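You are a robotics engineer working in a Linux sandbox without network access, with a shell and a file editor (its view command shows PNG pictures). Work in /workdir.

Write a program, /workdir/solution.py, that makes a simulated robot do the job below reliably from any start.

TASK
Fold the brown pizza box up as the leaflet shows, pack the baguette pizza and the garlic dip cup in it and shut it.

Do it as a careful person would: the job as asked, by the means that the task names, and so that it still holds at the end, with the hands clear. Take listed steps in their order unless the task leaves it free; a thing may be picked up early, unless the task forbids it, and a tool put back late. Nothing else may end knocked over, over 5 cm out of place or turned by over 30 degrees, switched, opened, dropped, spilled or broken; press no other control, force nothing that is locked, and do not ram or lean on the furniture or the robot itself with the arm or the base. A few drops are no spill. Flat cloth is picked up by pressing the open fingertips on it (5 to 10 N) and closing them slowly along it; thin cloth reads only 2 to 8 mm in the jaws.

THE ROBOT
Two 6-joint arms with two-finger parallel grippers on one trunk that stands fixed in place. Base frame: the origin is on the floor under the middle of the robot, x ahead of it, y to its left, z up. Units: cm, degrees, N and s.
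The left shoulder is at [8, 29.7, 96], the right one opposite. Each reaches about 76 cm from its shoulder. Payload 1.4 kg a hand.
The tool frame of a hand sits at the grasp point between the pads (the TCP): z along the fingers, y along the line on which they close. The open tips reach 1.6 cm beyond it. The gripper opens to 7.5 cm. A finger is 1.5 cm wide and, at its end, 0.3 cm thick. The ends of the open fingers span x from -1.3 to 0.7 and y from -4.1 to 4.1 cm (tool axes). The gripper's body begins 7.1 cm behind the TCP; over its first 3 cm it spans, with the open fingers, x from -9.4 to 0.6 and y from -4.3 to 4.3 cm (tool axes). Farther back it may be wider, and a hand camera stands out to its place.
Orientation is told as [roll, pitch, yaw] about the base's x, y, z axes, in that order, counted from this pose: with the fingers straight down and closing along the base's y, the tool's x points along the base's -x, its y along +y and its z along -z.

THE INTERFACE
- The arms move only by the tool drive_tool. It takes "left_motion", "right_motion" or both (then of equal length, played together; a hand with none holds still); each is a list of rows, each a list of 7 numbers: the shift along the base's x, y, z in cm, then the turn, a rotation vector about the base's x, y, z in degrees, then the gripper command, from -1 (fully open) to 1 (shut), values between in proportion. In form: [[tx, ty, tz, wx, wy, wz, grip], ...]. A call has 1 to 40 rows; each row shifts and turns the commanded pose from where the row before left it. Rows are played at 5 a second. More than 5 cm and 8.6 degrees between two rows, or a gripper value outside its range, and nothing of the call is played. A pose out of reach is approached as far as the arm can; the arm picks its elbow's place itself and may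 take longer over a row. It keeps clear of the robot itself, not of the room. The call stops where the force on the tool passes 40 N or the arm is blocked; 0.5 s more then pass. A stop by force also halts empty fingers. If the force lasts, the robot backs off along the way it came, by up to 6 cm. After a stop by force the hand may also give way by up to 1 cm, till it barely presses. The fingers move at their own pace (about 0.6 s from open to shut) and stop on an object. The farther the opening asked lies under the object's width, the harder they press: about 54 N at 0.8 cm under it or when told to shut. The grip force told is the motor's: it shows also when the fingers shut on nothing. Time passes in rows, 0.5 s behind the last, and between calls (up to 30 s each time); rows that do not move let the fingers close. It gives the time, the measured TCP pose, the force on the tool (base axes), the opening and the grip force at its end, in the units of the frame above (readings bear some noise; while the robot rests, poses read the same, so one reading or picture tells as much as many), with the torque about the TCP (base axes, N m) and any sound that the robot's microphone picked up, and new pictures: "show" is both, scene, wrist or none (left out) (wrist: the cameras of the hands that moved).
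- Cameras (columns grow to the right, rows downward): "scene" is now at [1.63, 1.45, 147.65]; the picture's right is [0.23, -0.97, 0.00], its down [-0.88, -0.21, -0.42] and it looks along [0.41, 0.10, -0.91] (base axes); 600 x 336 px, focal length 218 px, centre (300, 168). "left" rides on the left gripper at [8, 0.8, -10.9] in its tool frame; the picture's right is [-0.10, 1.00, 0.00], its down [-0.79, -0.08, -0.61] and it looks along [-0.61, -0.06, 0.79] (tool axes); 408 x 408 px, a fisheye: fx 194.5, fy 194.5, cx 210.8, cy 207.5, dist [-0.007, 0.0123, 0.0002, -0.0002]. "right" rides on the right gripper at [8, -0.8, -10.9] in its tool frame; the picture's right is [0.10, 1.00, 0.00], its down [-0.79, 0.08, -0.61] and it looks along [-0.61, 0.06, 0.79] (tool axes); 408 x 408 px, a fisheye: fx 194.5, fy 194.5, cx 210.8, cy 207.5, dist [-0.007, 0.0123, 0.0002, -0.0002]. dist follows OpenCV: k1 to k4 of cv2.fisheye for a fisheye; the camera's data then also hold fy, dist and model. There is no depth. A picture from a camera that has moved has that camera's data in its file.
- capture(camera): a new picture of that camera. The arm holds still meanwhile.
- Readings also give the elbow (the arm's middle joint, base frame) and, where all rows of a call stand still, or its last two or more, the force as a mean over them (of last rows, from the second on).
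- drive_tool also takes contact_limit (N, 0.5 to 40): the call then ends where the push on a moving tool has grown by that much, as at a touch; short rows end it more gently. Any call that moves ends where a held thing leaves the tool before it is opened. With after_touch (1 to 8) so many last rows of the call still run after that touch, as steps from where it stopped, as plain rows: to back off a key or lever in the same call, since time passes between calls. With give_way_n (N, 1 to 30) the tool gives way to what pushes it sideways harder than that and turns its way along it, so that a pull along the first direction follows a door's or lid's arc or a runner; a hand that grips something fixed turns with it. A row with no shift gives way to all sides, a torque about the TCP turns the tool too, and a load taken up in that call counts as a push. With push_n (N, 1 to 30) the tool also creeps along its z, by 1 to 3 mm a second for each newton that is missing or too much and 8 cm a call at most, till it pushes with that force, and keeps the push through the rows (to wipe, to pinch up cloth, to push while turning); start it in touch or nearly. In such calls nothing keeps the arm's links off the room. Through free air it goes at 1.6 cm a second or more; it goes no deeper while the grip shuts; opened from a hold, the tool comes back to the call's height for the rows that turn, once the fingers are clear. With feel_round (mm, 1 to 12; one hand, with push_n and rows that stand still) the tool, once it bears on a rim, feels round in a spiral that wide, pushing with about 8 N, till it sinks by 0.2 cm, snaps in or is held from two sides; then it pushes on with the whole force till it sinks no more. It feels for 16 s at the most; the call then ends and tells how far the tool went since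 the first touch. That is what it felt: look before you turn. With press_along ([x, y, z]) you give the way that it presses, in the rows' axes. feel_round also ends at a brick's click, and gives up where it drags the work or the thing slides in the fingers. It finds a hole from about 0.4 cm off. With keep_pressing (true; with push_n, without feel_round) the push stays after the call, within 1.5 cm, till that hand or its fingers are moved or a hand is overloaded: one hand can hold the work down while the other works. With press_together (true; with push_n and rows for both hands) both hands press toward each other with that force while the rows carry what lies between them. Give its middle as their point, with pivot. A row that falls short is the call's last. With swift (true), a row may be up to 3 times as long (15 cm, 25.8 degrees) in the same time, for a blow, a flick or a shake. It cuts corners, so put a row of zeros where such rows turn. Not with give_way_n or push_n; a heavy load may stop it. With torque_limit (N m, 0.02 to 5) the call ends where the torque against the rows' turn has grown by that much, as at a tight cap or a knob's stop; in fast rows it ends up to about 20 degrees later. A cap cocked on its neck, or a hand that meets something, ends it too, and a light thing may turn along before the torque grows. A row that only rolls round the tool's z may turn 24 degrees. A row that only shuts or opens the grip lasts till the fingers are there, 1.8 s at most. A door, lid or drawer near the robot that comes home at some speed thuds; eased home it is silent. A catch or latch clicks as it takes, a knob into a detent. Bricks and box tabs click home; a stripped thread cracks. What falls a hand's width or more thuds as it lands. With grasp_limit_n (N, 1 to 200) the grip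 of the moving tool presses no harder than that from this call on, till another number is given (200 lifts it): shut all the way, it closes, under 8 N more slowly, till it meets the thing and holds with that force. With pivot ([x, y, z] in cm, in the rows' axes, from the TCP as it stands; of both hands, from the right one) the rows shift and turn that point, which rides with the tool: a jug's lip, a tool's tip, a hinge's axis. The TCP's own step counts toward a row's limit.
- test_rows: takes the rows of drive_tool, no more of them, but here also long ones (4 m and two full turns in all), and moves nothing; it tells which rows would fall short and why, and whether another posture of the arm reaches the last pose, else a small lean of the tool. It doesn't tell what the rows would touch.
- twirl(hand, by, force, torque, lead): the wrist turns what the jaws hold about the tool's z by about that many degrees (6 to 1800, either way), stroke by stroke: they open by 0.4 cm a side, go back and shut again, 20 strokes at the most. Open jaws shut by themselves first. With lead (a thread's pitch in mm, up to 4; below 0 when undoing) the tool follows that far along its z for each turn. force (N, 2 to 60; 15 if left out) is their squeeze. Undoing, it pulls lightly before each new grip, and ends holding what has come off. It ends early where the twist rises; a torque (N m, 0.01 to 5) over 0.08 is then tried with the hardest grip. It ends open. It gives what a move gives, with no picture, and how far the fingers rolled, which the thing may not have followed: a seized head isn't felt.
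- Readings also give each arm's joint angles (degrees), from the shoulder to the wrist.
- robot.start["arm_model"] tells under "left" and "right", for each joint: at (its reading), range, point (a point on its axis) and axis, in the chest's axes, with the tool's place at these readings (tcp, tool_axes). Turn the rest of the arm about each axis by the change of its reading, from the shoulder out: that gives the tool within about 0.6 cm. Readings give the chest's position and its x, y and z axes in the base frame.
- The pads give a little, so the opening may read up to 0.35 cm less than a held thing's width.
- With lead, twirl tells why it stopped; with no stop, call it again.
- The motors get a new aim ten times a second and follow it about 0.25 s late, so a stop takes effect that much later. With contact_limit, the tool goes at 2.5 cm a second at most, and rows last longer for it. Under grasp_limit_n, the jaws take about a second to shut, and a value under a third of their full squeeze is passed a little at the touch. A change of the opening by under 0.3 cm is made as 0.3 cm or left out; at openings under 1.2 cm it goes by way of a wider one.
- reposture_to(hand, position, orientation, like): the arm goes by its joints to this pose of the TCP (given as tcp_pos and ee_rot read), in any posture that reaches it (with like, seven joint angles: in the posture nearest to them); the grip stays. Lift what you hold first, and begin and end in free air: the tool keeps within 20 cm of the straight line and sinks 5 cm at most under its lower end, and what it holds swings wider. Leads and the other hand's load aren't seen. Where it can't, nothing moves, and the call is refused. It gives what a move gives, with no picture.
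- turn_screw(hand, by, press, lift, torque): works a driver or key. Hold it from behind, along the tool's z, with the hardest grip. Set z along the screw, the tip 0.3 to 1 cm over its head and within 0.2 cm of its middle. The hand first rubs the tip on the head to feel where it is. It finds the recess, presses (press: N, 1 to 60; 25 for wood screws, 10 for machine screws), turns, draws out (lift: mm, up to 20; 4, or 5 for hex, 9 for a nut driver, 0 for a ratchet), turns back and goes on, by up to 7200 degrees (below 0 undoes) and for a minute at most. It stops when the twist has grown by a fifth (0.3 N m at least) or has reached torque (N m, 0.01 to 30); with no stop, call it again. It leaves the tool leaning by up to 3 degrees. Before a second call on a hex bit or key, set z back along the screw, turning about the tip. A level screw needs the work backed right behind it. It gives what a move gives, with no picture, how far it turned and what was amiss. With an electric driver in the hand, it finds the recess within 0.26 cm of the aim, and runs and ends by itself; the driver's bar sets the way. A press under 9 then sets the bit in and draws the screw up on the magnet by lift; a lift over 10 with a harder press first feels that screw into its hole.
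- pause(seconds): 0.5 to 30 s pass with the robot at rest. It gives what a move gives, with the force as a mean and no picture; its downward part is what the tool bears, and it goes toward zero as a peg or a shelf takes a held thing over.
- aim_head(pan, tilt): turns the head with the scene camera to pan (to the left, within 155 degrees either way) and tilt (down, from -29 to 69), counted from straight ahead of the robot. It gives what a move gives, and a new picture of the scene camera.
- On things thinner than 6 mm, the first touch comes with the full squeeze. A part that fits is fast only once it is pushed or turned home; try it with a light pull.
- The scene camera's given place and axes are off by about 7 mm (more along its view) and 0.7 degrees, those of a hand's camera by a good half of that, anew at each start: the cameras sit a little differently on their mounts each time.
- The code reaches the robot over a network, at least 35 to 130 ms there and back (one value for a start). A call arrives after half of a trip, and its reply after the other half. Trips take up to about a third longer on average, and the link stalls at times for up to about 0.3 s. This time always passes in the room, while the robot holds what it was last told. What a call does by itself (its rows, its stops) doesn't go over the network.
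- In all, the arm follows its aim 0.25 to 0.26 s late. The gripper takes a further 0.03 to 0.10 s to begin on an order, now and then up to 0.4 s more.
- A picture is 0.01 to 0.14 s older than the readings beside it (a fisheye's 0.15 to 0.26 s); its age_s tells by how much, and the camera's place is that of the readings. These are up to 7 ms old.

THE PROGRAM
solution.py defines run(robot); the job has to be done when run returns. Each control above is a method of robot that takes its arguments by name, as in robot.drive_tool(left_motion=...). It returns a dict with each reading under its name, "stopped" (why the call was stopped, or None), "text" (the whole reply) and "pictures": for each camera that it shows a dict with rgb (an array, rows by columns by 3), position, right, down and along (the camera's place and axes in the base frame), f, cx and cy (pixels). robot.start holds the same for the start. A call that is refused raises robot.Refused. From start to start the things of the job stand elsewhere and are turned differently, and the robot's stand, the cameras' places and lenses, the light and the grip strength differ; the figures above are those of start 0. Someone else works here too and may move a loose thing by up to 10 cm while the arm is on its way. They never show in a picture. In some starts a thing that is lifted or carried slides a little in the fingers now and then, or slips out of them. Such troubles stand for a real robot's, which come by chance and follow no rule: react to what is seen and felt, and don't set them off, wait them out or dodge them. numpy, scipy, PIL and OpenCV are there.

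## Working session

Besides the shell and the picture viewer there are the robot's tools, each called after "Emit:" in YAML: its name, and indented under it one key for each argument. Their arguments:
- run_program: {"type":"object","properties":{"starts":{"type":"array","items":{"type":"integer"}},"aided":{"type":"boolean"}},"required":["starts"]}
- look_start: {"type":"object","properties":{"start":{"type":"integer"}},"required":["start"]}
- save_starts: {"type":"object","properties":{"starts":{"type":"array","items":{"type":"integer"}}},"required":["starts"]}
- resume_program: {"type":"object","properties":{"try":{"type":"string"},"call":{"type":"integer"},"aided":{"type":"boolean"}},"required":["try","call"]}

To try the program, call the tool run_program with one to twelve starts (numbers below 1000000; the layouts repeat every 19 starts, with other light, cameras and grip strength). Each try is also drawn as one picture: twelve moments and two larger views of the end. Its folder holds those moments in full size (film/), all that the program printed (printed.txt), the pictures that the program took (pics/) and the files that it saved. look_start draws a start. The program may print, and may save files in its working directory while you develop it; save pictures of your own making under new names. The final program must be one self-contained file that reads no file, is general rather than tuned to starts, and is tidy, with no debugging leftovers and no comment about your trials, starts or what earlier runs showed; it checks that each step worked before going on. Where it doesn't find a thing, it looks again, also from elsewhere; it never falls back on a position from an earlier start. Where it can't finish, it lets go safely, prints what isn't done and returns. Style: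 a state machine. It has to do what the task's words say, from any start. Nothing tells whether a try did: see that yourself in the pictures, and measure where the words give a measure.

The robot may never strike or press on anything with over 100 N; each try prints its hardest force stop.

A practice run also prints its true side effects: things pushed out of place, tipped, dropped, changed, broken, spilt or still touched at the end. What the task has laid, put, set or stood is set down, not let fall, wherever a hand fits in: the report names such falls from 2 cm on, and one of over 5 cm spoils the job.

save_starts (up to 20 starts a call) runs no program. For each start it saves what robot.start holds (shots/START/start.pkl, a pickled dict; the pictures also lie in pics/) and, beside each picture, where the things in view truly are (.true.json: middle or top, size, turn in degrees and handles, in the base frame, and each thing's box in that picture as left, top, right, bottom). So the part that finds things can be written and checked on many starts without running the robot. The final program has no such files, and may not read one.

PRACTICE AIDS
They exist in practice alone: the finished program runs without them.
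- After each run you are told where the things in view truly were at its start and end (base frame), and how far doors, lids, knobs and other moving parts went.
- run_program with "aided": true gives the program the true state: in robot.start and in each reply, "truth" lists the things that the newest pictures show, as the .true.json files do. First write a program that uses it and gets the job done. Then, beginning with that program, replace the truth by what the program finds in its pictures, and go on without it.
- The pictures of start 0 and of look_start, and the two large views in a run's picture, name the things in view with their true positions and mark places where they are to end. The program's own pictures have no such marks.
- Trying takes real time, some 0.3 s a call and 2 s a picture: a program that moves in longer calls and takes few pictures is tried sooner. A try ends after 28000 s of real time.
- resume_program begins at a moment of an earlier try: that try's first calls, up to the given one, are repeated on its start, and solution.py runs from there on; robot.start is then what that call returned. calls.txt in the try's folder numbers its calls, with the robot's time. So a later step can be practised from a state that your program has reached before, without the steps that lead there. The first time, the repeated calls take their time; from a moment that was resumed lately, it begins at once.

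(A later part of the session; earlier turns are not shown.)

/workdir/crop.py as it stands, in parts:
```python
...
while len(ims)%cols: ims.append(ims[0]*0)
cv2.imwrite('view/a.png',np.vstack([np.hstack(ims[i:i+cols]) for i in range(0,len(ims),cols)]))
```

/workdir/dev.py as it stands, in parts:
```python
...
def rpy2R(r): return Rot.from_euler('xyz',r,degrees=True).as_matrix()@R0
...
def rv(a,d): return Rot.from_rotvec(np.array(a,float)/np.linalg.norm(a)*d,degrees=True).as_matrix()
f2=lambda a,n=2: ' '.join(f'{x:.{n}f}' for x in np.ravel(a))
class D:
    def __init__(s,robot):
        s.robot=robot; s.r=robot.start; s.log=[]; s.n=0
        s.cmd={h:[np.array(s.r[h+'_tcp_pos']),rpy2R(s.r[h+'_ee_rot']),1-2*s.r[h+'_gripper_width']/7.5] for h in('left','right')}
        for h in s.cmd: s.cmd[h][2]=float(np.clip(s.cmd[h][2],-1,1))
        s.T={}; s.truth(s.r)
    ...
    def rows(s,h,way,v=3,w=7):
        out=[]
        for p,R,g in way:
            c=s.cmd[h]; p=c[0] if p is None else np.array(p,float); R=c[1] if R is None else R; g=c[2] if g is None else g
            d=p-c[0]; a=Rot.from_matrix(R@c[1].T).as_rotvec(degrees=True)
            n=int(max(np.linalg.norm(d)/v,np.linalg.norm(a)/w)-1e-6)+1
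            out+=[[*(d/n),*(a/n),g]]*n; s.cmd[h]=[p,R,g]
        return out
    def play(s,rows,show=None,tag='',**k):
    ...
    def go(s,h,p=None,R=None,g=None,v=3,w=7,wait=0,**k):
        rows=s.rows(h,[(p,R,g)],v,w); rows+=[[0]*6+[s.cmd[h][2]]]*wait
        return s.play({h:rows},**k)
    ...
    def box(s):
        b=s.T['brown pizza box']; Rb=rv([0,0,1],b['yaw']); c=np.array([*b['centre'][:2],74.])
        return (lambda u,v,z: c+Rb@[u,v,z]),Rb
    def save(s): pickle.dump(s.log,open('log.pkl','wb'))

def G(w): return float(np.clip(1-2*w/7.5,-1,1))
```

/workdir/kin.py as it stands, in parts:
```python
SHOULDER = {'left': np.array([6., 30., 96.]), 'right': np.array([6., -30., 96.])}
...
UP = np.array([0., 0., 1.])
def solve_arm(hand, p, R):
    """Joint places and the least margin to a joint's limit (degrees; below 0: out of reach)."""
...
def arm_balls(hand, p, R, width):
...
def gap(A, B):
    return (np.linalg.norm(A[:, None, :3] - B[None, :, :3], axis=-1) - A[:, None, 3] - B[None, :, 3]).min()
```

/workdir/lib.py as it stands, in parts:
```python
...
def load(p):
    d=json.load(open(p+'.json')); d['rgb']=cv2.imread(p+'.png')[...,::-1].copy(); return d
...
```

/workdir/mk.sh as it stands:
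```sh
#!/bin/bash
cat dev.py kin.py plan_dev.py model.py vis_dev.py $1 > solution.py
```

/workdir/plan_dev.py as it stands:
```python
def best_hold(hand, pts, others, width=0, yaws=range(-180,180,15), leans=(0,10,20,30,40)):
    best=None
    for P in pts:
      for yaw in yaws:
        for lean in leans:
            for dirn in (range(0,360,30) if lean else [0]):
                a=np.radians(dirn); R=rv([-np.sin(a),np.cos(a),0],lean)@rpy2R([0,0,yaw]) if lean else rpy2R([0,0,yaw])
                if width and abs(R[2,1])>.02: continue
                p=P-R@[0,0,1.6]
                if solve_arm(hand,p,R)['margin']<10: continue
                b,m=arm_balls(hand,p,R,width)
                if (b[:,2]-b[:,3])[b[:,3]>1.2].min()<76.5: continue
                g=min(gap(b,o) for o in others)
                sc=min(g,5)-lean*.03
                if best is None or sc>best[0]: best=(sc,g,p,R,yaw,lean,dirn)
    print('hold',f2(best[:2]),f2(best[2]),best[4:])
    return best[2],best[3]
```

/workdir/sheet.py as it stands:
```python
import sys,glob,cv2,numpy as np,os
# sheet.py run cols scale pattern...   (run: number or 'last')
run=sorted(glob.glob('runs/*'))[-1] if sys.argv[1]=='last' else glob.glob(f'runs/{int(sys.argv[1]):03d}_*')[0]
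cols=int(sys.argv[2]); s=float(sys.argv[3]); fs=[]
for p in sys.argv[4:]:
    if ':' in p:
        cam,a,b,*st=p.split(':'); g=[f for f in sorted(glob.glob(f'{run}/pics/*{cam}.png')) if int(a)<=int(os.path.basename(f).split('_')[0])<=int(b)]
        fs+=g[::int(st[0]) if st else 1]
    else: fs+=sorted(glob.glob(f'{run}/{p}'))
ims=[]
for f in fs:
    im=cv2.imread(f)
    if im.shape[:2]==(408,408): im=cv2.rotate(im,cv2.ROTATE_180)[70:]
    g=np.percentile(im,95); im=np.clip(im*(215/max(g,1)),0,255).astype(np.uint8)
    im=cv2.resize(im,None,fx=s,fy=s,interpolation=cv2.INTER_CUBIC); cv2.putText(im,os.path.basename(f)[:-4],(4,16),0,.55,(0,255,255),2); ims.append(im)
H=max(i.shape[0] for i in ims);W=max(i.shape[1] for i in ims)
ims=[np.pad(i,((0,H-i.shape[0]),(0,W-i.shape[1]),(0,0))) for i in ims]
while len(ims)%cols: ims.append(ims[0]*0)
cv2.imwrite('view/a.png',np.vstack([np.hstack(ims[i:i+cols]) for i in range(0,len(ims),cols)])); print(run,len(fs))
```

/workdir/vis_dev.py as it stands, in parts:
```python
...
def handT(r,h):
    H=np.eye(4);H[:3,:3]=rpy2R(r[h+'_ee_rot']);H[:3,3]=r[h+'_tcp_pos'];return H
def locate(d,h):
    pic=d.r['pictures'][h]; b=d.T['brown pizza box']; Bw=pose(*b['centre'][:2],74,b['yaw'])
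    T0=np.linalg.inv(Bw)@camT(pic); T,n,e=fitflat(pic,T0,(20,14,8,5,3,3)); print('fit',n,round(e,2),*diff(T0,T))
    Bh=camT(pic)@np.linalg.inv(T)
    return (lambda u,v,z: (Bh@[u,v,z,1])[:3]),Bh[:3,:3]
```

View /workdir/runs/020_start9/film.png

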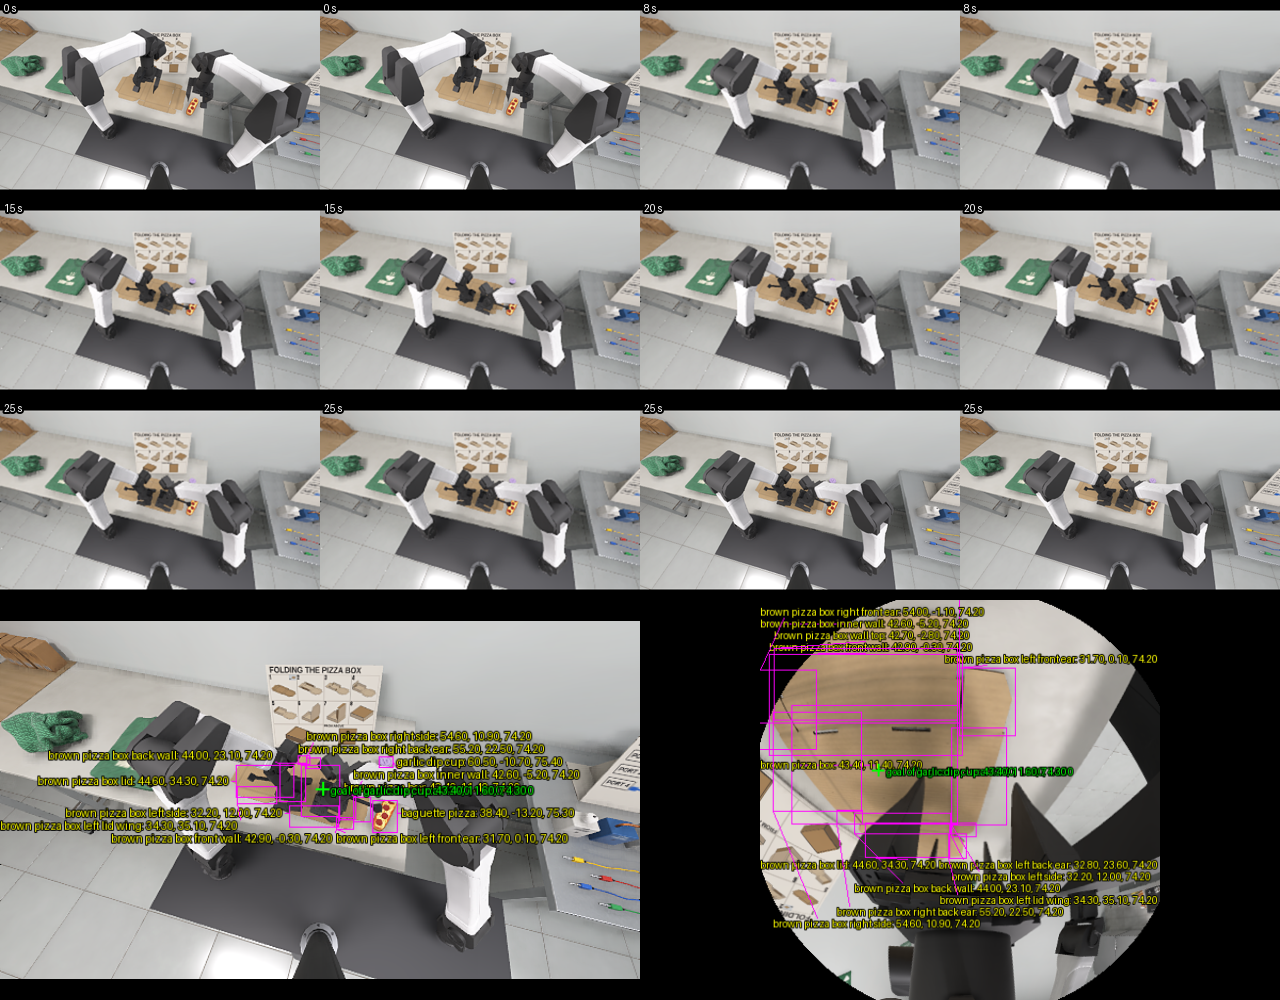

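```bash
cd /workdir && cat > e14.py <<'E'
def run(robot):
    d=D(robot); F={h:d.box() for h in ('left','right')}
    def P(h,u,v,z,al,be,w,flip,which,g=None,s=-1):
        B,Rb=F[h]
        R=Rb@rv([0,1,0],s*al)@rv([1,0,0],-be)@rpy2R([0,0,90*flip]); y=np.sign((Rb.T@R)[0,1])
        return B(s*u,v,z)-R@[0,which*s*y*w/2,1.6],R,G(w) if g is None else g
    H=lambda u,z,t,w,g=None: P('left',u,8,z,-t,15,w,-1,-1,g)
    L=lambda u,z,al=40,w=7.5: P('right',u,-7,z,al,-30,w,1,1)
    print(gap(arm_balls('left',*H(7,0,0,7)[:2],7)[0],arm_balls('right',*L(13,0)[:2],7.5)[0]))
    d.go('left',*H(7,4,0,7.4),wait=3,show='wrist'); F['left']=locate(d,'left')
    d.go('right',*L(15,5),wait=3,show='wrist'); F['right']=locate(d,'right')
    d.play({'left':d.rows('left',[H(7,1.5,-3,7.2)])+[[0]*6+[G(7.2)]]*3,'right':d.rows('right',[L(14.5,1.5)])},show='wrist')
    for h in F: F[h]=locate(d,h)
    d.play({'left':d.rows('left',[H(7,-2.,-3,7.2)],.35),'right':d.rows('right',[L(14.2,-.7)],.35)},show='wrist')
    d.go('left',*H(7.2,-2,-3,6.1,1),wait=4,grasp_limit_n=10)
    w=d.r['left_gripper_width']
    d.go('left',*H(13.2-w,-2,4,w,1),w=3,show='wrist',tag='TILT')
    d.go('right',*L(11.5,-.5),v=.5,show='wrist',tag='UNDER')
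    d.go('left',*H(7,-2,0,7.5),v=.5,wait=1,grasp_limit_n=200,show='wrist',tag='OPEN')
    for u,z in((11,0),(10.5,.7),(9.5,1.3),(8.5,1.8),(7.5,2.),(6.5,2.),(5.5,2)):
        d.go('right',*L(u,z),v=.5,wait=2,show='wrist',tag=f'PUSH {u}'); print(d.r['right_force'],d.r['right_ft_torque'])
    for u,z in((8,2),(10,2),(12,2),(15,2)):
        d.go('right',*L(u,z),v=.5,wait=2,show='wrist',tag=f'BACK {u}'); print(d.r['right_force'],d.r['right_ft_torque'])
    d.save()
E
./mk.sh e14.py
```

```text
(no output)
```

Emit:
run_program:
  starts: [9]
  aided: true

```text
start 9: the program ran to its end; ended at 37 s after 19 calls; force stops 2, the hardest at 50 N; side effects: pizza box left side is still touched; picture: runs/021_start9/film.png
truly, at the start (base frame, cm): brown pizza box middle [43.5, 11.6, 74.1], turned -3.0 degrees; baguette pizza middle [38.4, -13.2, 75.3], turned -17.0 degrees; brown pizza box inside top [43.5, 11.7, 74.3], turned -3.0 degrees; garlic dip cup middle [60.5, -10.7, 75.4], turned 27.0 degrees; brown pizza box left front ear middle [31.8, 0.2, 74.1], turned to -0.0 degrees (shut 90.0, open 0.0); brown pizza box inner wall middle [42.8, -5.1, 74.1], turned to 0.0 degrees (shut 90.0, open 0.0); brown pizza box wall top middle [42.9, -2.6, 74.1], turned to 0.0 degrees (shut 90.0, open 0.0); brown pizza box left side middle [32.3, 12.1, 74.1], turned to 0.0 degrees (shut 90.0, open 0.0); brown pizza box front wall middle [43.0, -0.1, 74.1], turned to -0.0 degrees (shut 90.0, open 0.0); brown pizza box left back ear middle [32.9, 23.7, 74.1], turned to 0.0 degrees (shut 90.0, open 0.0); brown pizza box back wall middle [44.1, 23.3, 74.1], turned to -0.0 degrees (shut 90.0, open 0.0); brown pizza box left lid wing middle [34.4, 35.2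, 74.1], turned to 0.0 degrees (shut 90.0, open 0.0); brown pizza box right front ear middle [54.2, -0.9, 74.1], turned to -0.0 degrees (shut 90.0, open 0.0); brown pizza box lid middle [44.6, 34.5, 74.1], turned to 0.0 degrees (shut 90.0, open 0.0); brown pizza box right side middle [54.7, 11.0, 74.1], turned to 0.0 degrees (shut 90.0, open 0.0); brown pizza box right back ear middle [55.3, 22.7, 74.1], turned to 0.0 degrees (shut 90.0, open 0.0)
truly, at the end (base frame, cm): brown pizza box middle [45.6, 13.4, 74.1], turned 10.0 degrees; baguette pizza middle [38.4, -13.2, 75.3], turned -17.0 degrees; brown pizza box inside top [45.5, 13.6, 74.3], turned 10.0 degrees; garlic dip cup middle [60.5, -10.7, 75.4], turned 27.0 degrees; brown pizza box left back ear middle [32.6, 23.1, 74.2], turned to 0.7 degrees (shut 90.0, open 0.0); brown pizza box back wall middle [43.6, 25.0, 74.2], turned to 0.1 degrees (shut 90.0, open 0.0); brown pizza box left front ear middle [36.5, -0.2, 74.2], turned to 0.0 degrees (shut 90.0, open 0.0); brown pizza box left side middle [34.5, 11.6, 74.1], turned to 0.1 degrees (shut 90.0, open 0.0); brown pizza box left lid wing middle [31.6, 34.6, 74.2], turned to 0.0 degrees (shut 90.0, open 0.0); brown pizza box lid middle [41.7, 36.0, 74.2], turned to -0.1 degrees (shut 90.0, open 0.0); brown pizza box right back ear middle [54.7, 26.8, 74.2], turned to 0.0 degrees (shut 90.0, open 0.0); brown pizza box front wall middle [47.5, 1.9, 74.2], turned to -0.0 degrees (shut 90.0, open 0.0); brown pizza box wall top middle [47.9, -0.6, 74.2], turned to 0.0 degrees (shut 90.0, open 0.0); brown pizza box right side middle [56.6, 15.3, 74.2], turned to 0.0 degrees (shut 90.0, open 0.0); brown pizza box inner wall middle [48.3, -3.0, 74.2], turned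 to -0.0 degrees (shut 90.0, open 0.0); brown pizza box right lid wing middle [51.8, 38.0, 74.2], turned to 0.0 degrees (shut 90.0, open 0.0)
truly, parts that move: brown pizza box left front ear turns from 90 (shut) to 0 (open) degrees: -0 at the start, -0 to -0 on the way, 0 at the end; brown pizza box inner wall turns from 90 (shut) to 0 (open) degrees: 0 at the start, 0 to 0 on the way, -0 at the end; brown pizza box wall top turns from 90 (shut) to 0 (open) degrees: 0 at the start, 0 to 0 on the way, 0 at the end; brown pizza box left side turns from 90 (shut) to 0 (open) degrees: 0 at the start, 0 to 0.1 on the way, 0.1 at the end; brown pizza box front wall turns from 90 (shut) to 0 (open) degrees: -0 at the start, -0 to -0 on the way, -0 at the end; brown pizza box left back ear turns from 90 (shut) to 0 (open) degrees: 0 at the start, 0 to 0.7 on the way, 0.7 at the end; brown pizza box back wall turns from 90 (shut) to 0 (open) degrees: -0 at the start, -0 to 0.1 on the way, 0.1 at the end; brown pizza box left lid wing turns from 90 (shut) to 0 (open) degrees: 0 at the start, 0 to 0 on the way, 0 at the end
4.3206376362716865
#1  l e 0.1 0.1 0.0 a 0 -0 0 F -1 -0 1 w 7.50 g 0 |  box 43.5 11.6 -3
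fit 128 0.2 [0.81 0.45 0.57] [2.3 4.9 1.3]
#2  r e 0.1 -0.1 0.1 a 0 -0 -0 F 0 0 1 w 7.50 g 0 |  box 43.5 11.6 -3
fit 238 0.17 [ 0.59 -0.28 -0.18] [-1.4  1.8 -1.7]
#3  l e 0.2 0.2 0.1 a 0 -0 0 F -1 0 2 w 7.19 g 0 r e -0.1 -0.1 -0.1 a 0 0 -0 F -1 1 -0 w 7.50 g 0 |  box 43.5 11.6 -3
fit 115 0.11 [1.09 0.76 0.87] [2.1 6.4 1.7]
fit 213 0.14 [ 0.58 -0.27 -0.26] [-1.4  1.8 -1.7]
#4  l e -0.5 0.7 3.5 a 2 3 2 F -0 1 2 w 7.19 g 0 r e -0.2 0.3 1.6 a 1 -2 -0 F -1 -2 3 w 7.48 g 0 | stopped in row 11 (left hand): the force on the tool passed its limit at 45 N (the readings are from after the stop); the commanded pose is now the me |  box 43.6 11.6 -3
#5  l e -1.3 0.9 3.5 a 2 4 2 F -1 -1 2 w 6.53 g 0 | stopped in row 3 (left hand): the force on the tool passed its limit at 50 N (the readings are from after the stop); the commanded pose is now the mea
#6 TILT l e -0.2 0.8 2.5 a 2 1 2 F -8 3 32 w 5.06 g 0 |  box 43.4 11.6 -3
#7 UNDER r e -0.3 1.3 1.3 a 3 -0 1 F -2 -0 3 w 7.50 g 0 |  box 44.4 12.3 2
#8 OPEN l e 4.7 0.2 3.8 a 1 -10 2 F -3 4 34 w 7.41 g 0 |  box 44.4 12.3 3
#9 PUSH 11 r e -0.3 1.1 0.8 a 2 -0 1 F -1 0 2 w 7.48 g 0 |  box 44.7 12.5 4
[-1.0, 0.5, 2.4] [0.05, 0.13, 0.02]
#10 PUSH 10.5 r e -0.4 0.4 0.1 a 1 0 1 F -1 0 -0 w 7.50 g 0 |  box 44.8 12.6 5
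[-1.2, 0.3, -0.2] [0.07, 0.01, -0.01]
#11 PUSH 9.5 r e -0.7 0.0 -0.6 a -0 1 1 F -2 0 -0 w 7.50 g 0 |  box 45.0 12.9 6
[-1.5, 0.1, -0.3] [0.04, 0.07, 0.01]
#12 PUSH 8.5 r e -1.0 -0.3 -1.1 a -1 2 1 F -2 -1 -0 w 7.50 g 0 |  box 45.3 13.2 8
[-2.3, -1.0, -0.5] [0.0, 0.06, 0.02]
#13 PUSH 7.5 r e -0.3 -0.2 -0.5 a -0 1 0 F 0 0 -0 w 7.50 g 0 |  box 45.5 13.4 10
[0.4, 0.0, -0.2] [0.01, 0.06, 0.03]
#14 PUSH 6.5 r e 0.0 -0.1 0.2 a 0 -0 -0 F 0 0 1 w 7.50 g 0 |  box 45.5 13.4 10
[0.4, 0.0, 1.0] [0.0, -0.03, -0.01]
#15 PUSH 5.5 r e 0.1 0.0 0.3 a 0 -0 -0 F -0 -0 0 w 7.50 g 0 |  box 45.5 13.4 10
[-0.3, -0.1, 0.2] [0.0, -0.01, -0.02]
#16 BACK 8 r e 0.1 -0.2 -0.2 a -0 0 0 F 0 1 -0 w 7.50 g 0 |  box 45.5 13.4 10
[0.1, 0.6, -0.5] [-0.03, 0.02, 0.04]
#17 BACK 10 r e -0.0 -0.2 -0.1 a -0 0 0 F 1 1 -0 w 7.50 g 0 |  box 45.5 13.4 10
[0.9, 0.7, -0.2] [0.01, -0.01, 0.01]
#18 BACK 12 r e 0.0 -0.1 -0.1 a -0 0 0 F 1 0 -1 w 7.50 g 0 |  box 45.5 13.4 10
[1.3, 0.3, -1.3] [0.02, 0.02, -0.01]
#19 BACK 15 r e 0.0 -0.1 -0.1 a -0 0 0 F -0 1 -1 w 7.50 g 0 |  box 45.6 13.4 10
[-0.3, 1.3, -0.6] [-0.02, -0.02, 0.0]
```

```bash
cd /workdir && cat > t.py <<'E'
exec(open('dev.py').read()+open('kin.py').read())
import glob
def jac(h,p,R):
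    a=solve_arm(h,p,R)
    ax=[UP,a['n'],-a['n'],-a['n'],a['k'],R[:,2]]; at=[SHOULDER[h],a['S'],a['E'],a['J'],a['W'],a['W']]
    return np.array([np.r_[np.cross(x,p-o)/100,x] for x,o in zip(ax,at)]).T,a
X=[];Y=[]
for f in sorted(glob.glob('runs/*/log.pkl')):
    for r in pickle.load(open(f,'rb')):
        if 'stopped' in r['text'] or 'reach' in r['text'] or 'cmd' not in r: continue
        for h in('left','right'):
            p=np.array(r[h+'_tcp_pos']);R=rpy2R(r[h+'_ee_rot']); pc,Rc=r['cmd'][h][:2]
            J,a=jac(h,p,R); Jm,_=jac(h,(p+pc)/2,(Rot.from_rotvec(Rot.from_matrix(Rc@R.T).as_rotvec()/2).as_matrix()@R))
            dq=np.linalg.solve(Jm,np.r_[(p-pc)/100,Rot.from_matrix(R@Rc.T).as_rotvec()])
            tau=J.T@np.r_[r[h+'_force'],r[h+'_ft_torque']]
            if np.linalg.norm(p-pc)<8: X.append(dq);Y.append(tau)
X=np.array(X);Y=np.array(Y); print(X.shape)
import matplotlib; matplotlib.use('Agg'); import matplotlib.pyplot as plt
fig,ax=plt.subplots(2,3,figsize=(12,7))
for j in range(6):
    k=(X[:,j]@Y[:,j])/(X[:,j]@X[:,j]); print(j,k,np.median(abs(Y[:,j]-k*X[:,j]))); ax.flat[j].plot(np.degrees(X[:,j]),Y[:,j],'.')
plt.savefig('view/a.png')
E
python3 t.py
```

```text
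(748, 6)Traceback (most recent call last):
  File "/workdir/t.py", line 18, in <module>
    import matplotlib; matplotlib.use('Agg'); import matplotlib.pyplot as plt
    ^^^^^^^^^^^^^^^^^
ModuleNotFoundError: No module named 'matplotlib'
```

```bash
cd /workdir && python3 - <<'E'
s=open('t.py').read().split('import matplotlib')[0]
s+='''
im=np.full((600,1200,3),255,np.uint8)
for j in range(6):
    k=(X[:,j]@Y[:,j])/(X[:,j]@X[:,j]); print(j,round(k,1),np.median(abs(Y[:,j]-k*X[:,j])).round(3),np.degrees(abs(X[:,j]).max()).round(1),abs(Y[:,j]).max().round(2))
    for x,y in zip(X[:,j]/abs(X[:,j]).max(),Y[:,j]/abs(Y[:,j]).max()): cv2.circle(im,(int(200+400*(j%3)+190*x),int(150+300*(j//3)-140*y)),2,(0,0,0),-1)
cv2.imwrite('view/a.png',im)
'''
open('t.py','w').write(s)
E
python3 t.py
```

```text
(748, 6)
0 13.8 0.15 11.7 3.16
1 48.3 0.524 15.1 9.83
2 5.1 0.373 30.1 4.64
3 5.4 0.191 22.5 2.75
4 3.1 0.098 20.7 1.31
5 0.7 0.042 10.2 0.58
```

View /workdir/view/a.png

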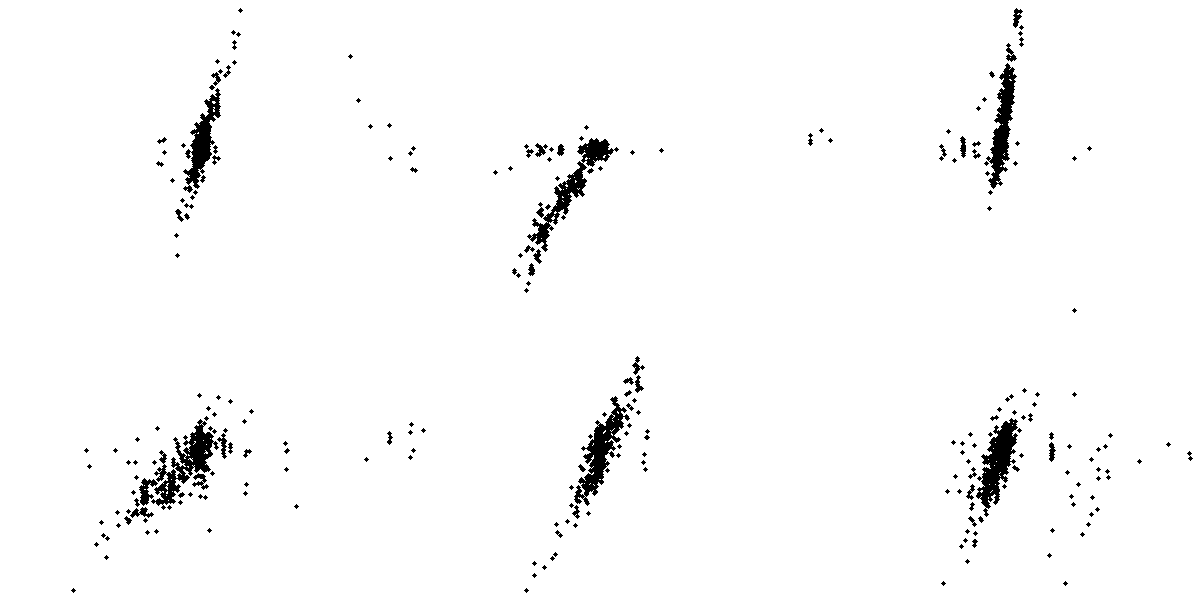

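```bash
cd /workdir && python3 - <<'E'
s=open('t.py').read().split('im=np.full')[0]
s+='''
K=np.array([80,80,80,10,10,10.])
for it in range(6):
    ok=(abs(Y-K*X)<[1.2,2,1.5,.6,.4,.25]).all(1)
    K=(X[ok]*Y[ok]).sum(0)/(X[ok]**2).sum(0); K2=(Y[ok]**2).sum(0)/(X[ok]*Y[ok]).sum(0)
print(ok.sum(),K.round(1),K2.round(1),(Y-K*X)[ok].std(0).round(2),(Y-K*X)[ok].mean(0).round(2))
'''
open('t.py','w').write(s)
E
python3 t.py; python3 sheet.py last 4 .8 right:4:12 left:6:8
```

```text
(748, 6)
629 [47.2 68.7 51.3  8.8  9.2  8.5] [77.6 72.6 83.3 11.  12.9 14.1] [0.28 0.55 0.45 0.22 0.12 0.05] [-0.09  0.2   0.36  0.01  0.01 -0.03]
runs/021_start9 5
```

View /workdir/view/a.png

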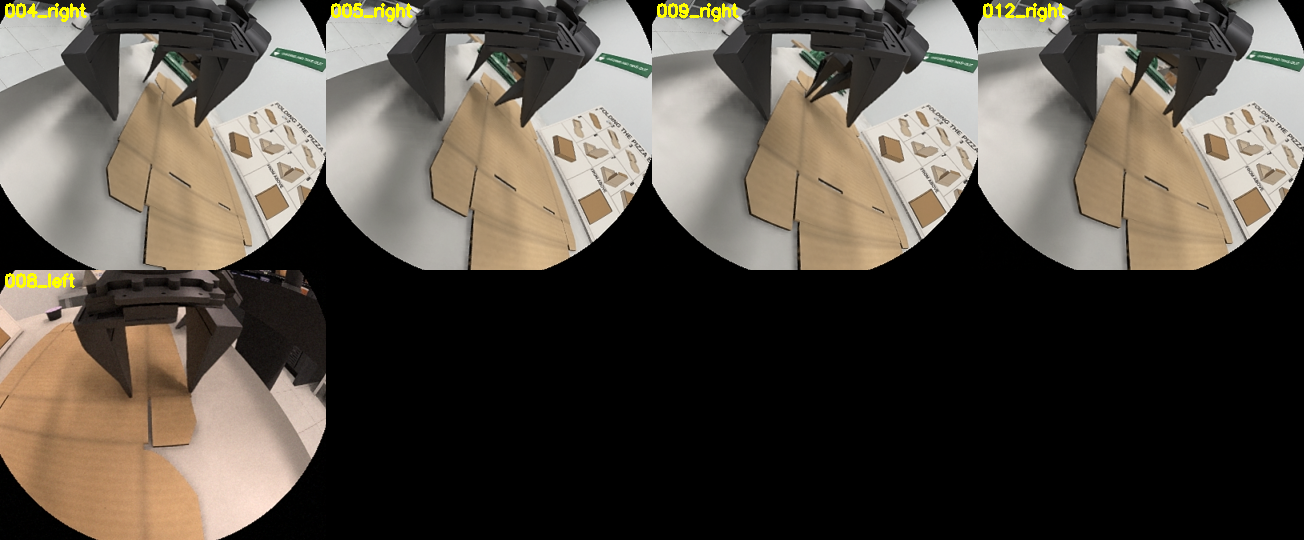

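```bash
cd /workdir
cat >> kin.py <<'E'

STIFFNESS = np.array([80., 80, 80, 10, 10, 10])

def _turn(axis, degrees):
    return Rot.from_rotvec(np.asarray(axis, float) * np.radians(degrees)).as_matrix()

def joint_lines(hand, p, R):
    a = solve_arm(hand, p, R)
    return np.array([UP, a['n'], a['n'], a['n'], a['k'], R[:, 2]]), np.array([SHOULDER[hand], a['S'], a['E'], a['J'], a['W'], a['W']])

def bias(hand, p, R, force, at):
    """The pose to command so that the tool, at (p, R), pushes with `force` at the point `at`."""
    axes, points = joint_lines(hand, p, R)
    dq = (np.cross(at - points, force) * axes).sum(1) / 100 / STIFFNESS
    for x, o, q in zip(axes[::-1], points[::-1], dq[::-1]):
        M = Rot.from_rotvec(x * q).as_matrix()
        p, R = o + M @ (p - o), M @ R
    return p, R
E
cat > e15.py <<'E'
def run(robot):
    d=D(robot); F={h:d.box() for h in ('left','right')}
    def P(h,u,v,z,al,be,w,flip,which,g=None,f=(0,0),s=-1):
        B,Rb=F[h]
        R=Rb@rv([0,1,0],s*al)@rv([1,0,0],-be)@rpy2R([0,0,90*flip]); y=np.sign((Rb.T@R)[0,1])
        at=B(s*u,v,z); p=at-R@[0,which*s*y*w/2,1.6]
        return *bias(h,p,R,Rb@[s*f[0],0,f[1]],at),G(w) if g is None else g
    H=lambda u,z,t,w,g=None,f=(0,0): P('left',u,2,z,-t,20,w,-1,-1,g,f)
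    L=lambda u,z,al=40,w=7.5,f=(0,0): P('right',u,-7,z,al,-30,w,1,1,None,f)
    def tip(h,which,s=-1):
        B,Rb=F[h]; T=handT(d.r,h); y=np.sign((Rb.T@T[:3,:3])[0,1]); q=Rb.T@((T@[0,which*s*y*d.r[h+'_gripper_width']/2,1.6,1])[:3]-B(0,0,0))
        print('   tip',h[0],f2(q),'F',f2(Rb.T@d.r[h+'_force'],1))
    print(gap(arm_balls('left',*H(7,0,0,7)[:2],7)[0],arm_balls('right',*L(13,0)[:2],7.5)[0]))
    d.go('left',*H(7,4,0,7.2),wait=3,show='wrist'); F['left']=locate(d,'left')
    d.go('right',*L(15,5),wait=3,show='wrist'); F['right']=locate(d,'right')
    d.play({'left':d.rows('left',[H(7,1.5,-3,7.2)])+[[0]*6+[G(7.2)]]*3,'right':d.rows('right',[L(14.5,1.5)])},show='wrist')
    for h in F: F[h]=locate(d,h)
    d.play({'left':d.rows('left',[H(7,.3,-3,7.2),H(7,.3,-3,7.2,f=(0,-18))],.35),'right':d.rows('right',[L(14.2,0,f=(0,-3))],.35)},show='wrist'); tip('left',-1); tip('right',1)
    d.go('left',*H(7.2,.3,-3,6.1,1,(0,-18)),wait=4,grasp_limit_n=10); tip('left',-1)
    w=d.r['left_gripper_width']
    d.go('left',*H(13.3-w,.3,4,w,1,(0,-18)),w=3,show='wrist',tag='TILT'); tip('left',-1)
    if d.T['left side']['now']<4: d.go('left',*H(13.3-w,.3,8,w,1,(0,-18)),w=3,show='wrist',tag='TILT')
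    d.go('right',*L(12.2,0,f=(-1,-2)),v=.5,show='wrist',tag='UNDER'); tip('right',1)
    d.go('left',*H(13.3-w,.3,6,7.5,None,(0,-22)),v=.5,wait=1,grasp_limit_n=200,show='wrist',tag='OPEN'); tip('left',-1)
    for u,z in((11.5,.5),(11,1),(10.3,1.5),(9.5,2),(8.5,2),(7.5,2.),(6.5,2.),(5.5,2),(8,2),(10,2),(12,2),(15,2)):
        d.go('right',*L(u,z),v=.5,wait=2,show='wrist',tag=f'PUSH {u}'); tip('right',1)
    d.save()
E
./mk.sh e15.py
```

```text
(no output)
```

Emit:
run_program:
  starts: [9]
  aided: true

```text
start 9: the program ran to its end; ended at 40 s after 20 calls; force stops 0; side effects: pizza box is still touched; picture: runs/022_start9/film.png
truly, at the start (base frame, cm): brown pizza box middle [43.5, 11.6, 74.1], turned -3.0 degrees; baguette pizza middle [38.4, -13.2, 75.3], turned -17.0 degrees; brown pizza box inside top [43.5, 11.7, 74.3], turned -3.0 degrees; garlic dip cup middle [60.5, -10.7, 75.4], turned 27.0 degrees; brown pizza box left front ear middle [31.8, 0.2, 74.1], turned to -0.0 degrees (shut 90.0, open 0.0); brown pizza box inner wall middle [42.8, -5.1, 74.1], turned to 0.0 degrees (shut 90.0, open 0.0); brown pizza box wall top middle [42.9, -2.6, 74.1], turned to 0.0 degrees (shut 90.0, open 0.0); brown pizza box left side middle [32.3, 12.1, 74.1], turned to 0.0 degrees (shut 90.0, open 0.0); brown pizza box front wall middle [43.0, -0.1, 74.1], turned to -0.0 degrees (shut 90.0, open 0.0); brown pizza box left back ear middle [32.9, 23.7, 74.1], turned to 0.0 degrees (shut 90.0, open 0.0); brown pizza box back wall middle [44.1, 23.3, 74.1], turned to -0.0 degrees (shut 90.0, open 0.0); brown pizza box left lid wing middle [34.4, 35.2, 74.1], turned to 0.0 degrees (shut 90.0, open 0.0); brown pizza box right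 front ear middle [54.2, -0.9, 74.1], turned to -0.0 degrees (shut 90.0, open 0.0); brown pizza box lid middle [44.6, 34.5, 74.1], turned to 0.0 degrees (shut 90.0, open 0.0); brown pizza box right side middle [54.7, 11.0, 74.1], turned to 0.0 degrees (shut 90.0, open 0.0); brown pizza box right back ear middle [55.3, 22.7, 74.1], turned to 0.0 degrees (shut 90.0, open 0.0)
truly, at the end (base frame, cm): brown pizza box middle [45.6, 13.7, 74.1], turned 8.0 degrees; baguette pizza middle [38.4, -13.2, 75.3], turned -17.0 degrees; brown pizza box inside top [45.6, 13.8, 74.3], turned 8.0 degrees; garlic dip cup middle [60.5, -10.7, 75.4], turned 27.0 degrees; brown pizza box left side middle [34.5, 12.1, 74.2], turned to 0.8 degrees (shut 90.0, open 0.0); brown pizza box left back ear middle [32.9, 23.7, 74.2], turned to 0.0 degrees (shut 90.0, open 0.0); brown pizza box left front ear middle [36.2, 0.3, 74.2], turned to 0.0 degrees (shut 90.0, open 0.0); brown pizza box back wall middle [44.0, 25.3, 74.1], turned to 0.0 degrees (shut 90.0, open 0.0); brown pizza box front wall middle [47.2, 2.1, 74.2], turned to 0.0 degrees (shut 90.0, open 0.0); brown pizza box wall top middle [47.6, -0.4, 74.2], turned to -0.0 degrees (shut 90.0, open 0.0); brown pizza box inner wall middle [47.9, -2.8, 74.2], turned to -0.0 degrees (shut 90.0, open 0.0); brown pizza box left lid wing middle [32.2, 35.3, 74.2], turned to 0.0 degrees (shut 90.0, open 0.0); brown pizza box lid middle [42.5, 36.4, 74.2], turned to -0.0 degrees (shut 90.0, open 0.0); brown pizza box right side middle [56.7, 15.2, 74.2], turned to 0.0 degrees (shut 90.0, open 0.0); brown pizza box right back ear middle [55.1, 26.8, 74.2], turned to 0.0 degrees (shut 90.0, open 0.0); brown pizza box right front ear middle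 [58.4, 3.4, 74.2], turned to 0.0 degrees (shut 90.0, open 0.0)
truly, parts that move: brown pizza box left front ear turns from 90 (shut) to 0 (open) degrees: -0 at the start, -0 to -0 on the way, 0 at the end; brown pizza box inner wall turns from 90 (shut) to 0 (open) degrees: 0 at the start, 0 to 0 on the way, -0 at the end; brown pizza box wall top turns from 90 (shut) to 0 (open) degrees: 0 at the start, 0 to 0 on the way, -0 at the end; brown pizza box left side turns from 90 (shut) to 0 (open) degrees: 0 at the start, 0 to 7.6 on the way, 0.8 at the end; brown pizza box front wall turns from 90 (shut) to 0 (open) degrees: -0 at the start, -0 to -0 on the way, 0 at the end; brown pizza box left back ear turns from 90 (shut) to 0 (open) degrees: 0 at the start, 0 to 0 on the way, 0 at the end; brown pizza box back wall turns from 90 (shut) to 0 (open) degrees: -0 at the start, -0 to 0.1 on the way, 0 at the end; brown pizza box left lid wing turns from 90 (shut) to 0 (open) degrees: 0 at the start, 0 to 0 on the way, 0 at the end
29 0.22 [ 0.59 -0.25 -0.17] [-1.4  1.8 -1.7]
#3  l e 0.2 0.2 0.2 a 0 -0 0 F -0 -0 0 w 7.19 g 0 r e -0.2 -0.1 -0.1 a -0 0 -0 F 0 0 -0 w 7.50 g 0 |  box 43.5 11.6 -3
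fit 122 0.17 [0.5  0.78 0.34] [3.  4.6 1.9]
fit 216 0.17 [ 0.58 -0.28 -0.26] [-1.4  1.8 -1.6]
#4  l e 5.2 -2.9 3.0 a -6 -10 -0 F 3 0 22 w 7.15 g 0 r e 0.2 1.1 2.1 a 3 -2 0 F -6 -5 13 w 7.48 g 0 |  box 43.5 11.6 -3
   tip l -7.42 2.26 0.46 F 4.4 -0.4 21.2
   tip r -14.60 -7.06 0.72 F -5.9 -5.2 13.1
#5  l e 4.9 -2.7 3.0 a -5 -9 -0 F -1 1 23 w 6.14 g 8
   tip l -7.61 2.34 0.48 F 0.9 -0.2 22.7
#6 TILT l e 3.7 -2.0 2.6 a -4 -7 -0 F -1 -0 16 w 6.09 g 7 | left side 8 box 43.3 11.6 -3
   tip l -7.42 2.47 0.35 F 0.1 -1.0 16.2
#7 UNDER r e -0.8 1.0 1.4 a 2 -0 2 F -7 -5 11 w 7.48 g 0 | left side 8 box 43.3 11.6 -3
   tip r -13.11 -6.85 0.75 F -6.2 -4.5 10.9
#8 OPEN l e 4.4 -2.5 2.9 a -5 -9 -0 F -1 0 21 w 7.48 g 0 | left side 7 box 43.3 11.6 -3
   tip l -7.44 2.45 0.26 F 0.8 -1.0 21.2
#9 PUSH 11.5 r e -1.4 0.3 0.2 a -0 1 2 F -9 -5 11 w 7.50 g 0 | left side 7 box 43.3 11.6 -3
   tip r -12.97 -6.83 0.78 F -8.6 -4.6 11.7
#10 PUSH 11 r e -1.7 0.3 -0.3 a 0 2 2 F -8 -4 6 w 7.50 g 0 | left side 7 box 43.3 11.6 -3
   tip r -12.93 -6.80 0.80 F -8.2 -4.4 6.3
#11 PUSH 10.3 r e -2.3 0.4 -0.9 a 0 4 3 F -8 -4 3 w 7.50 g 0 | left side 7 box 43.4 11.6 -3
   tip r -12.85 -6.83 0.81 F -7.5 -3.6 3.0
#12 PUSH 9.5 r e -2.4 0.3 -1.3 a -1 4 4 F -7 -2 2 w 7.50 g 0 | left side 6 box 43.8 11.9 0
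   tip r -12.21 -6.99 0.88 F -6.9 -1.9 2.0
#13 PUSH 8.5 r e -2.3 -0.0 -1.3 a -1 4 4 F -5 -1 0 w 7.50 g 0 | left side 5 box 44.4 12.5 3
   tip r -11.17 -7.29 0.89 F -4.7 -1.1 0.5
#14 PUSH 7.5 r e -2.6 -0.1 -1.5 a -1 5 4 F -9 -5 3 w 7.50 g 0 | left side 3 box 44.8 12.9 5
   tip r -10.43 -7.40 0.75 F -8.6 -5.1 3.7
#15 PUSH 6.5 r e -2.9 -0.0 -1.5 a -2 4 5 F -12 -9 5 w 7.50 g 0 | left side 2 box 45.2 13.3 7
   tip r -9.82 -7.43 0.71 F -11.1 -9.0 5.6
#16 PUSH 5.5 r e -3.3 0.1 -1.6 a -3 4 6 F -14 -10 6 w 7.50 g 0 |  box 45.6 13.7 8
   tip r -9.20 -7.36 0.66 F -13.4 -9.8 7.0
#17 PUSH 8 r e -1.2 -0.3 -1.3 a -2 2 3 F -3 -0 0 w 7.50 g 0 |  box 45.6 13.7 8
   tip r -9.40 -7.59 0.81 F -2.6 -0.4 0.4
#18 PUSH 10 r e 0.1 -0.1 -0.2 a -0 0 0 F 0 1 -1 w 7.50 g 0 |  box 45.6 13.7 8
   tip r -9.96 -7.12 1.76 F 0.1 0.6 -0.8
#19 PUSH 12 r e 0.0 -0.1 -0.2 a -0 0 0 F -0 0 -1 w 7.50 g 0 |  box 45.6 13.7 8
   tip r -12.00 -7.08 1.76 F -0.1 -0.0 -0.6
#20 PUSH 15 r e 0.1 -0.1 -0.3 a -0 0 0 F 2 0 -0 w 7.50 g 0 |  box 45.6 13.7 8
   tip r -14.95 -7.18 1.67 F 1.6 0.4 -0.2
```

```bash
cd /workdir && python3 - <<'E'
s=open('e15.py').read()
s=s.replace("print('   tip',h[0],f2(q),'F',f2(Rb.T@d.r[h+'_force'],1))","print('   tip',h[0],f2(q),'F',f2(Rb.T@d.r[h+'_force'],1)); return q")
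s=s[:s.index("    for u,z in((11.5")]+'''    q=tip('right',1); u0,z0=-q[0],q[2]
    for th,f in((7,0),(7,2),(15,3),(25,4),(35,5),(45,6),(55,7),(65,7),(55,4),(45,2),(35,0),(25,0),(15,0),(5,0)):
        a=np.radians(th); n=np.radians(th+5)
        d.go('right',*L(u0+4.3*(np.cos(a)-1),z0+4.3*(np.sin(a)-.12),f=(-f*np.sin(n)-.4*f*np.cos(n),f*np.cos(n))),v=.5,wait=2,show='wrist',tag=f'ARC {th}'); tip('right',1)
    d.save()
'''
s=s.replace("L(14.2,0,f=(0,-3))","L(14.2,.5,f=(0,-2))").replace("L(12.2,0,f=(-1,-2))","L(12.6,.6,f=(-2,-1))")
open('e16.py','w').write(s)
E
./mk.sh e16.py
```

```text
(no output)
```

Emit:
run_program:
  starts: [9]
  aided: true

```text
start 9: the program ran to its end; ended at 45 s after 22 calls; force stops 0; side effects: pizza box is still touched; pizza box left side is still touched; picture: runs/023_start9/film.png
truly, at the start (base frame, cm): brown pizza box middle [43.5, 11.6, 74.1], turned -3.0 degrees; baguette pizza middle [38.4, -13.2, 75.3], turned -17.0 degrees; brown pizza box inside top [43.5, 11.7, 74.3], turned -3.0 degrees; garlic dip cup middle [60.5, -10.7, 75.4], turned 27.0 degrees; brown pizza box left front ear middle [31.8, 0.2, 74.1], turned to -0.0 degrees (shut 90.0, open 0.0); brown pizza box inner wall middle [42.8, -5.1, 74.1], turned to 0.0 degrees (shut 90.0, open 0.0); brown pizza box wall top middle [42.9, -2.6, 74.1], turned to 0.0 degrees (shut 90.0, open 0.0); brown pizza box left side middle [32.3, 12.1, 74.1], turned to 0.0 degrees (shut 90.0, open 0.0); brown pizza box front wall middle [43.0, -0.1, 74.1], turned to -0.0 degrees (shut 90.0, open 0.0); brown pizza box left back ear middle [32.9, 23.7, 74.1], turned to 0.0 degrees (shut 90.0, open 0.0); brown pizza box back wall middle [44.1,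 23.3, 74.1], turned to -0.0 degrees (shut 90.0, open 0.0); brown pizza box left lid wing middle [34.4, 35.2, 74.1], turned to 0.0 degrees (shut 90.0, open 0.0); brown pizza box right front ear middle [54.2, -0.9, 74.1], turned to -0.0 degrees (shut 90.0, open 0.0); brown pizza box lid middle [44.6, 34.5, 74.1], turned to 0.0 degrees (shut 90.0, open 0.0); brown pizza box right side middle [54.7, 11.0, 74.1], turned to 0.0 degrees (shut 90.0, open 0.0); brown pizza box right back ear middle [55.3, 22.7, 74.1], turned to 0.0 degrees (shut 90.0, open 0.0)
truly, at the end (base frame, cm): brown pizza box middle [43.7, 11.8, 74.1], turned -1.0 degrees; baguette pizza middle [38.4, -13.2, 75.3], turned -17.0 degrees; brown pizza box inside top [43.7, 12.0, 74.3], turned -1.0 degrees; garlic dip cup middle [60.5, -10.7, 75.4], turned 27.0 degrees; brown pizza box left side middle [32.5, 12.0, 74.1], turned to -0.0 degrees (shut 90.0, open 0.0); brown pizza box left front ear middle [32.4, 0.0, 74.2], turned to 0.0 degrees (shut 90.0, open 0.0); brown pizza box left back ear middle [32.7, 23.6, 74.2], turned to 0.0 degrees (shut 90.0, open 0.0); brown pizza box front wall middle [43.6, 0.1, 74.2], turned to 0.0 degrees (shut 90.0, open 0.0); brown pizza box wall top middle [43.5, -2.4, 74.2], turned to -0.0 degrees (shut 90.0, open 0.0); brown pizza box back wall middle [43.9, 23.6, 74.2], turned to 0.1 degrees (shut 90.0, open 0.0); brown pizza box inner wall middle [43.5, -4.8, 74.2], turned to -0.0 degrees (shut 90.0, open 0.0); brown pizza box left lid wing middle [33.7, 35.2, 74.2], turned to 0.0 degrees (shut 90.0, open 0.0); brown pizza box right side middle [54.9, 11.7, 74.2], turned to 0.0 degrees (shut 90.0, open 0.0); brown pizza box lid middle [44.0, 34.8, 74.2],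 turned to -0.1 degrees (shut 90.0, open 0.0); brown pizza box right front ear middle [54.8, -0.2, 74.2], turned to 0.0 degrees (shut 90.0, open 0.0); brown pizza box right back ear middle [55.1, 23.3, 74.2], turned to 0.1 degrees (shut 90.0, open 0.0)
truly, parts that move: brown pizza box left front ear turns from 90 (shut) to 0 (open) degrees: -0 at the start, -0 to -0 on the way, 0 at the end; brown pizza box inner wall turns from 90 (shut) to 0 (open) degrees: 0 at the start, 0 to 0 on the way, -0 at the end; brown pizza box wall top turns from 90 (shut) to 0 (open) degrees: 0 at the start, 0 to 0 on the way, -0 at the end; brown pizza box left side turns from 90 (shut) to 0 (open) degrees: 0 at the start, 0 to 13.3 on the way, -0 at the end; brown pizza box front wall turns from 90 (shut) to 0 (open) degrees: -0 at the start, -0 to -0 on the way, 0 at the end; brown pizza box left back ear turns from 90 (shut) to 0 (open) degrees: 0 at the start, 0 to 0 on the way, 0 at the end; brown pizza box back wall turns from 90 (shut) to 0 (open) degrees: -0 at the start, -0 to 0.1 on the way, 0.1 at the end; brown pizza box left lid wing turns from 90 (shut) to 0 (open) degrees: 0 at the start, 0 to 0 on the way, 0 at the end
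0.26] [-1.4  1.8 -1.6]
#4  l e 5.2 -2.8 3.0 a -6 -10 0 F 3 0 21 w 7.15 g 0 r e 0.0 0.6 1.2 a 1 -2 -0 F -4 -4 8 w 7.48 g 0 |  box 43.5 11.6 -3
   tip l -7.50 2.32 0.46 F 5.1 -0.8 21.0
   tip r -14.57 -7.12 0.77 F -4.1 -3.7 8.5
#5  l e 4.9 -2.8 3.0 a -5 -9 -0 F -2 1 21 w 6.14 g 10
   tip l -7.62 2.22 0.48 F -0.4 0.2 21.2
#6 TILT l e 3.7 -1.9 2.6 a -4 -8 -0 F -2 -0 17 w 6.12 g 9 | left side 7 box 43.3 11.6 -3
   tip l -7.41 2.50 0.34 F -0.1 -1.1 16.6
#7 UNDER r e -1.1 0.3 0.1 a -0 1 1 F -5 -1 5 w 7.50 g 0 | left side 7 box 43.3 11.6 -3
   tip r -13.02 -7.20 0.83 F -4.9 -1.1 5.5
#8 OPEN l e 4.5 -2.5 2.9 a -5 -9 -1 F -2 -0 22 w 7.46 g 0 | left side 6 box 43.4 11.6 -3
   tip l -7.44 2.45 0.28 F 0.3 -1.6 21.5
   tip r -13.00 -7.20 0.81 F -4.5 -1.5 4.8
#9 ARC 7 r e -0.2 -0.1 0.0 a -0 0 0 F -1 -1 2 w 7.50 g 0 | left side 6 box 43.4 11.6 -3
   tip r -13.17 -7.10 0.83 F -1.3 -1.4 1.9
#10 ARC 7 r e -1.0 -0.7 -1.3 a -3 2 1 F -2 0 -1 w 7.50 g 0 | left side 6 box 43.4 11.6 -3
   tip r -13.02 -7.15 0.90 F -2.0 -0.1 -0.5
#11 ARC 15 r e -1.6 -0.9 -2.5 a -4 4 2 F -2 0 -2 w 7.50 g 0 | left side 8 box 43.4 11.6 -3
   tip r -12.93 -7.17 1.08 F -2.1 0.1 -2.3
#12 ARC 25 r e -2.3 -1.0 -3.6 a -5 6 3 F -3 1 -6 w 7.50 g 0 | left side 13 box 43.4 11.6 -2
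   tip r -12.75 -7.16 1.56 F -3.3 0.5 -6.3
#13 ARC 35 r e -0.6 -0.2 -0.9 a -1 2 1 F -1 0 -1 w 7.50 g 0 |  box 43.7 11.8 -1
   tip r -9.55 -5.95 5.35 F -0.9 0.3 -0.8
#14 ARC 45 r e -1.5 -0.1 -1.9 a -3 3 3 F -3 -0 -2 w 7.50 g 0 |  box 43.7 11.8 -1
   tip r -9.33 -6.12 5.51 F -3.4 -0.5 -2.3
#15 ARC 55 r e -2.2 0.1 -2.7 a -4 4 4 F -5 -1 -2 w 7.50 g 0 |  box 43.7 11.8 -1
   tip r -9.01 -6.28 5.61 F -5.3 -0.8 -2.0
#16 ARC 65 r e -2.4 0.3 -2.6 a -3 4 5 F -6 -1 -2 w 7.50 g 0 |  box 43.7 11.8 -1
   tip r -8.83 -6.47 5.59 F -5.5 -1.1 -2.2
#17 ARC 55 r e -0.6 -0.0 -0.8 a -1 1 1 F -1 -1 -0 w 7.50 g 0 |  box 43.7 11.8 -1
   tip r -9.15 -6.44 5.51 F -0.8 -0.8 -0.4
#18 ARC 45 r e 0.1 -0.0 0.2 a 0 -0 -0 F -0 0 0 w 7.50 g 0 |  box 43.7 11.8 -1
   tip r -10.18 -6.46 4.84 F -0.1 0.0 0.3
#19 ARC 35 r e 0.1 -0.1 0.2 a 0 -1 -0 F -0 -1 0 w 7.50 g 0 |  box 43.7 11.8 -1
   tip r -12.05 -7.04 2.99 F -0.5 -1.0 0.2
#20 ARC 25 r e 0.1 0.0 0.2 a 0 -0 0 F -0 0 1 w 7.50 g 0 |  box 43.7 11.8 -1
   tip r -12.49 -6.96 2.29 F -0.1 0.3 0.9
#21 ARC 15 r e 0.0 0.1 0.2 a 0 -0 0 F 1 1 0 w 7.50 g 0 |  box 43.7 11.8 -1
   tip r -12.84 -6.91 1.56 F 1.1 1.3 0.2
#22 ARC 5 r e 0.1 0.0 0.3 a 0 -0 0 F -1 -0 2 w 7.50 g 0 |  box 43.7 11.8 -1
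   tip r -12.90 -6.94 0.94 F -0.9 -0.5 2.0
```

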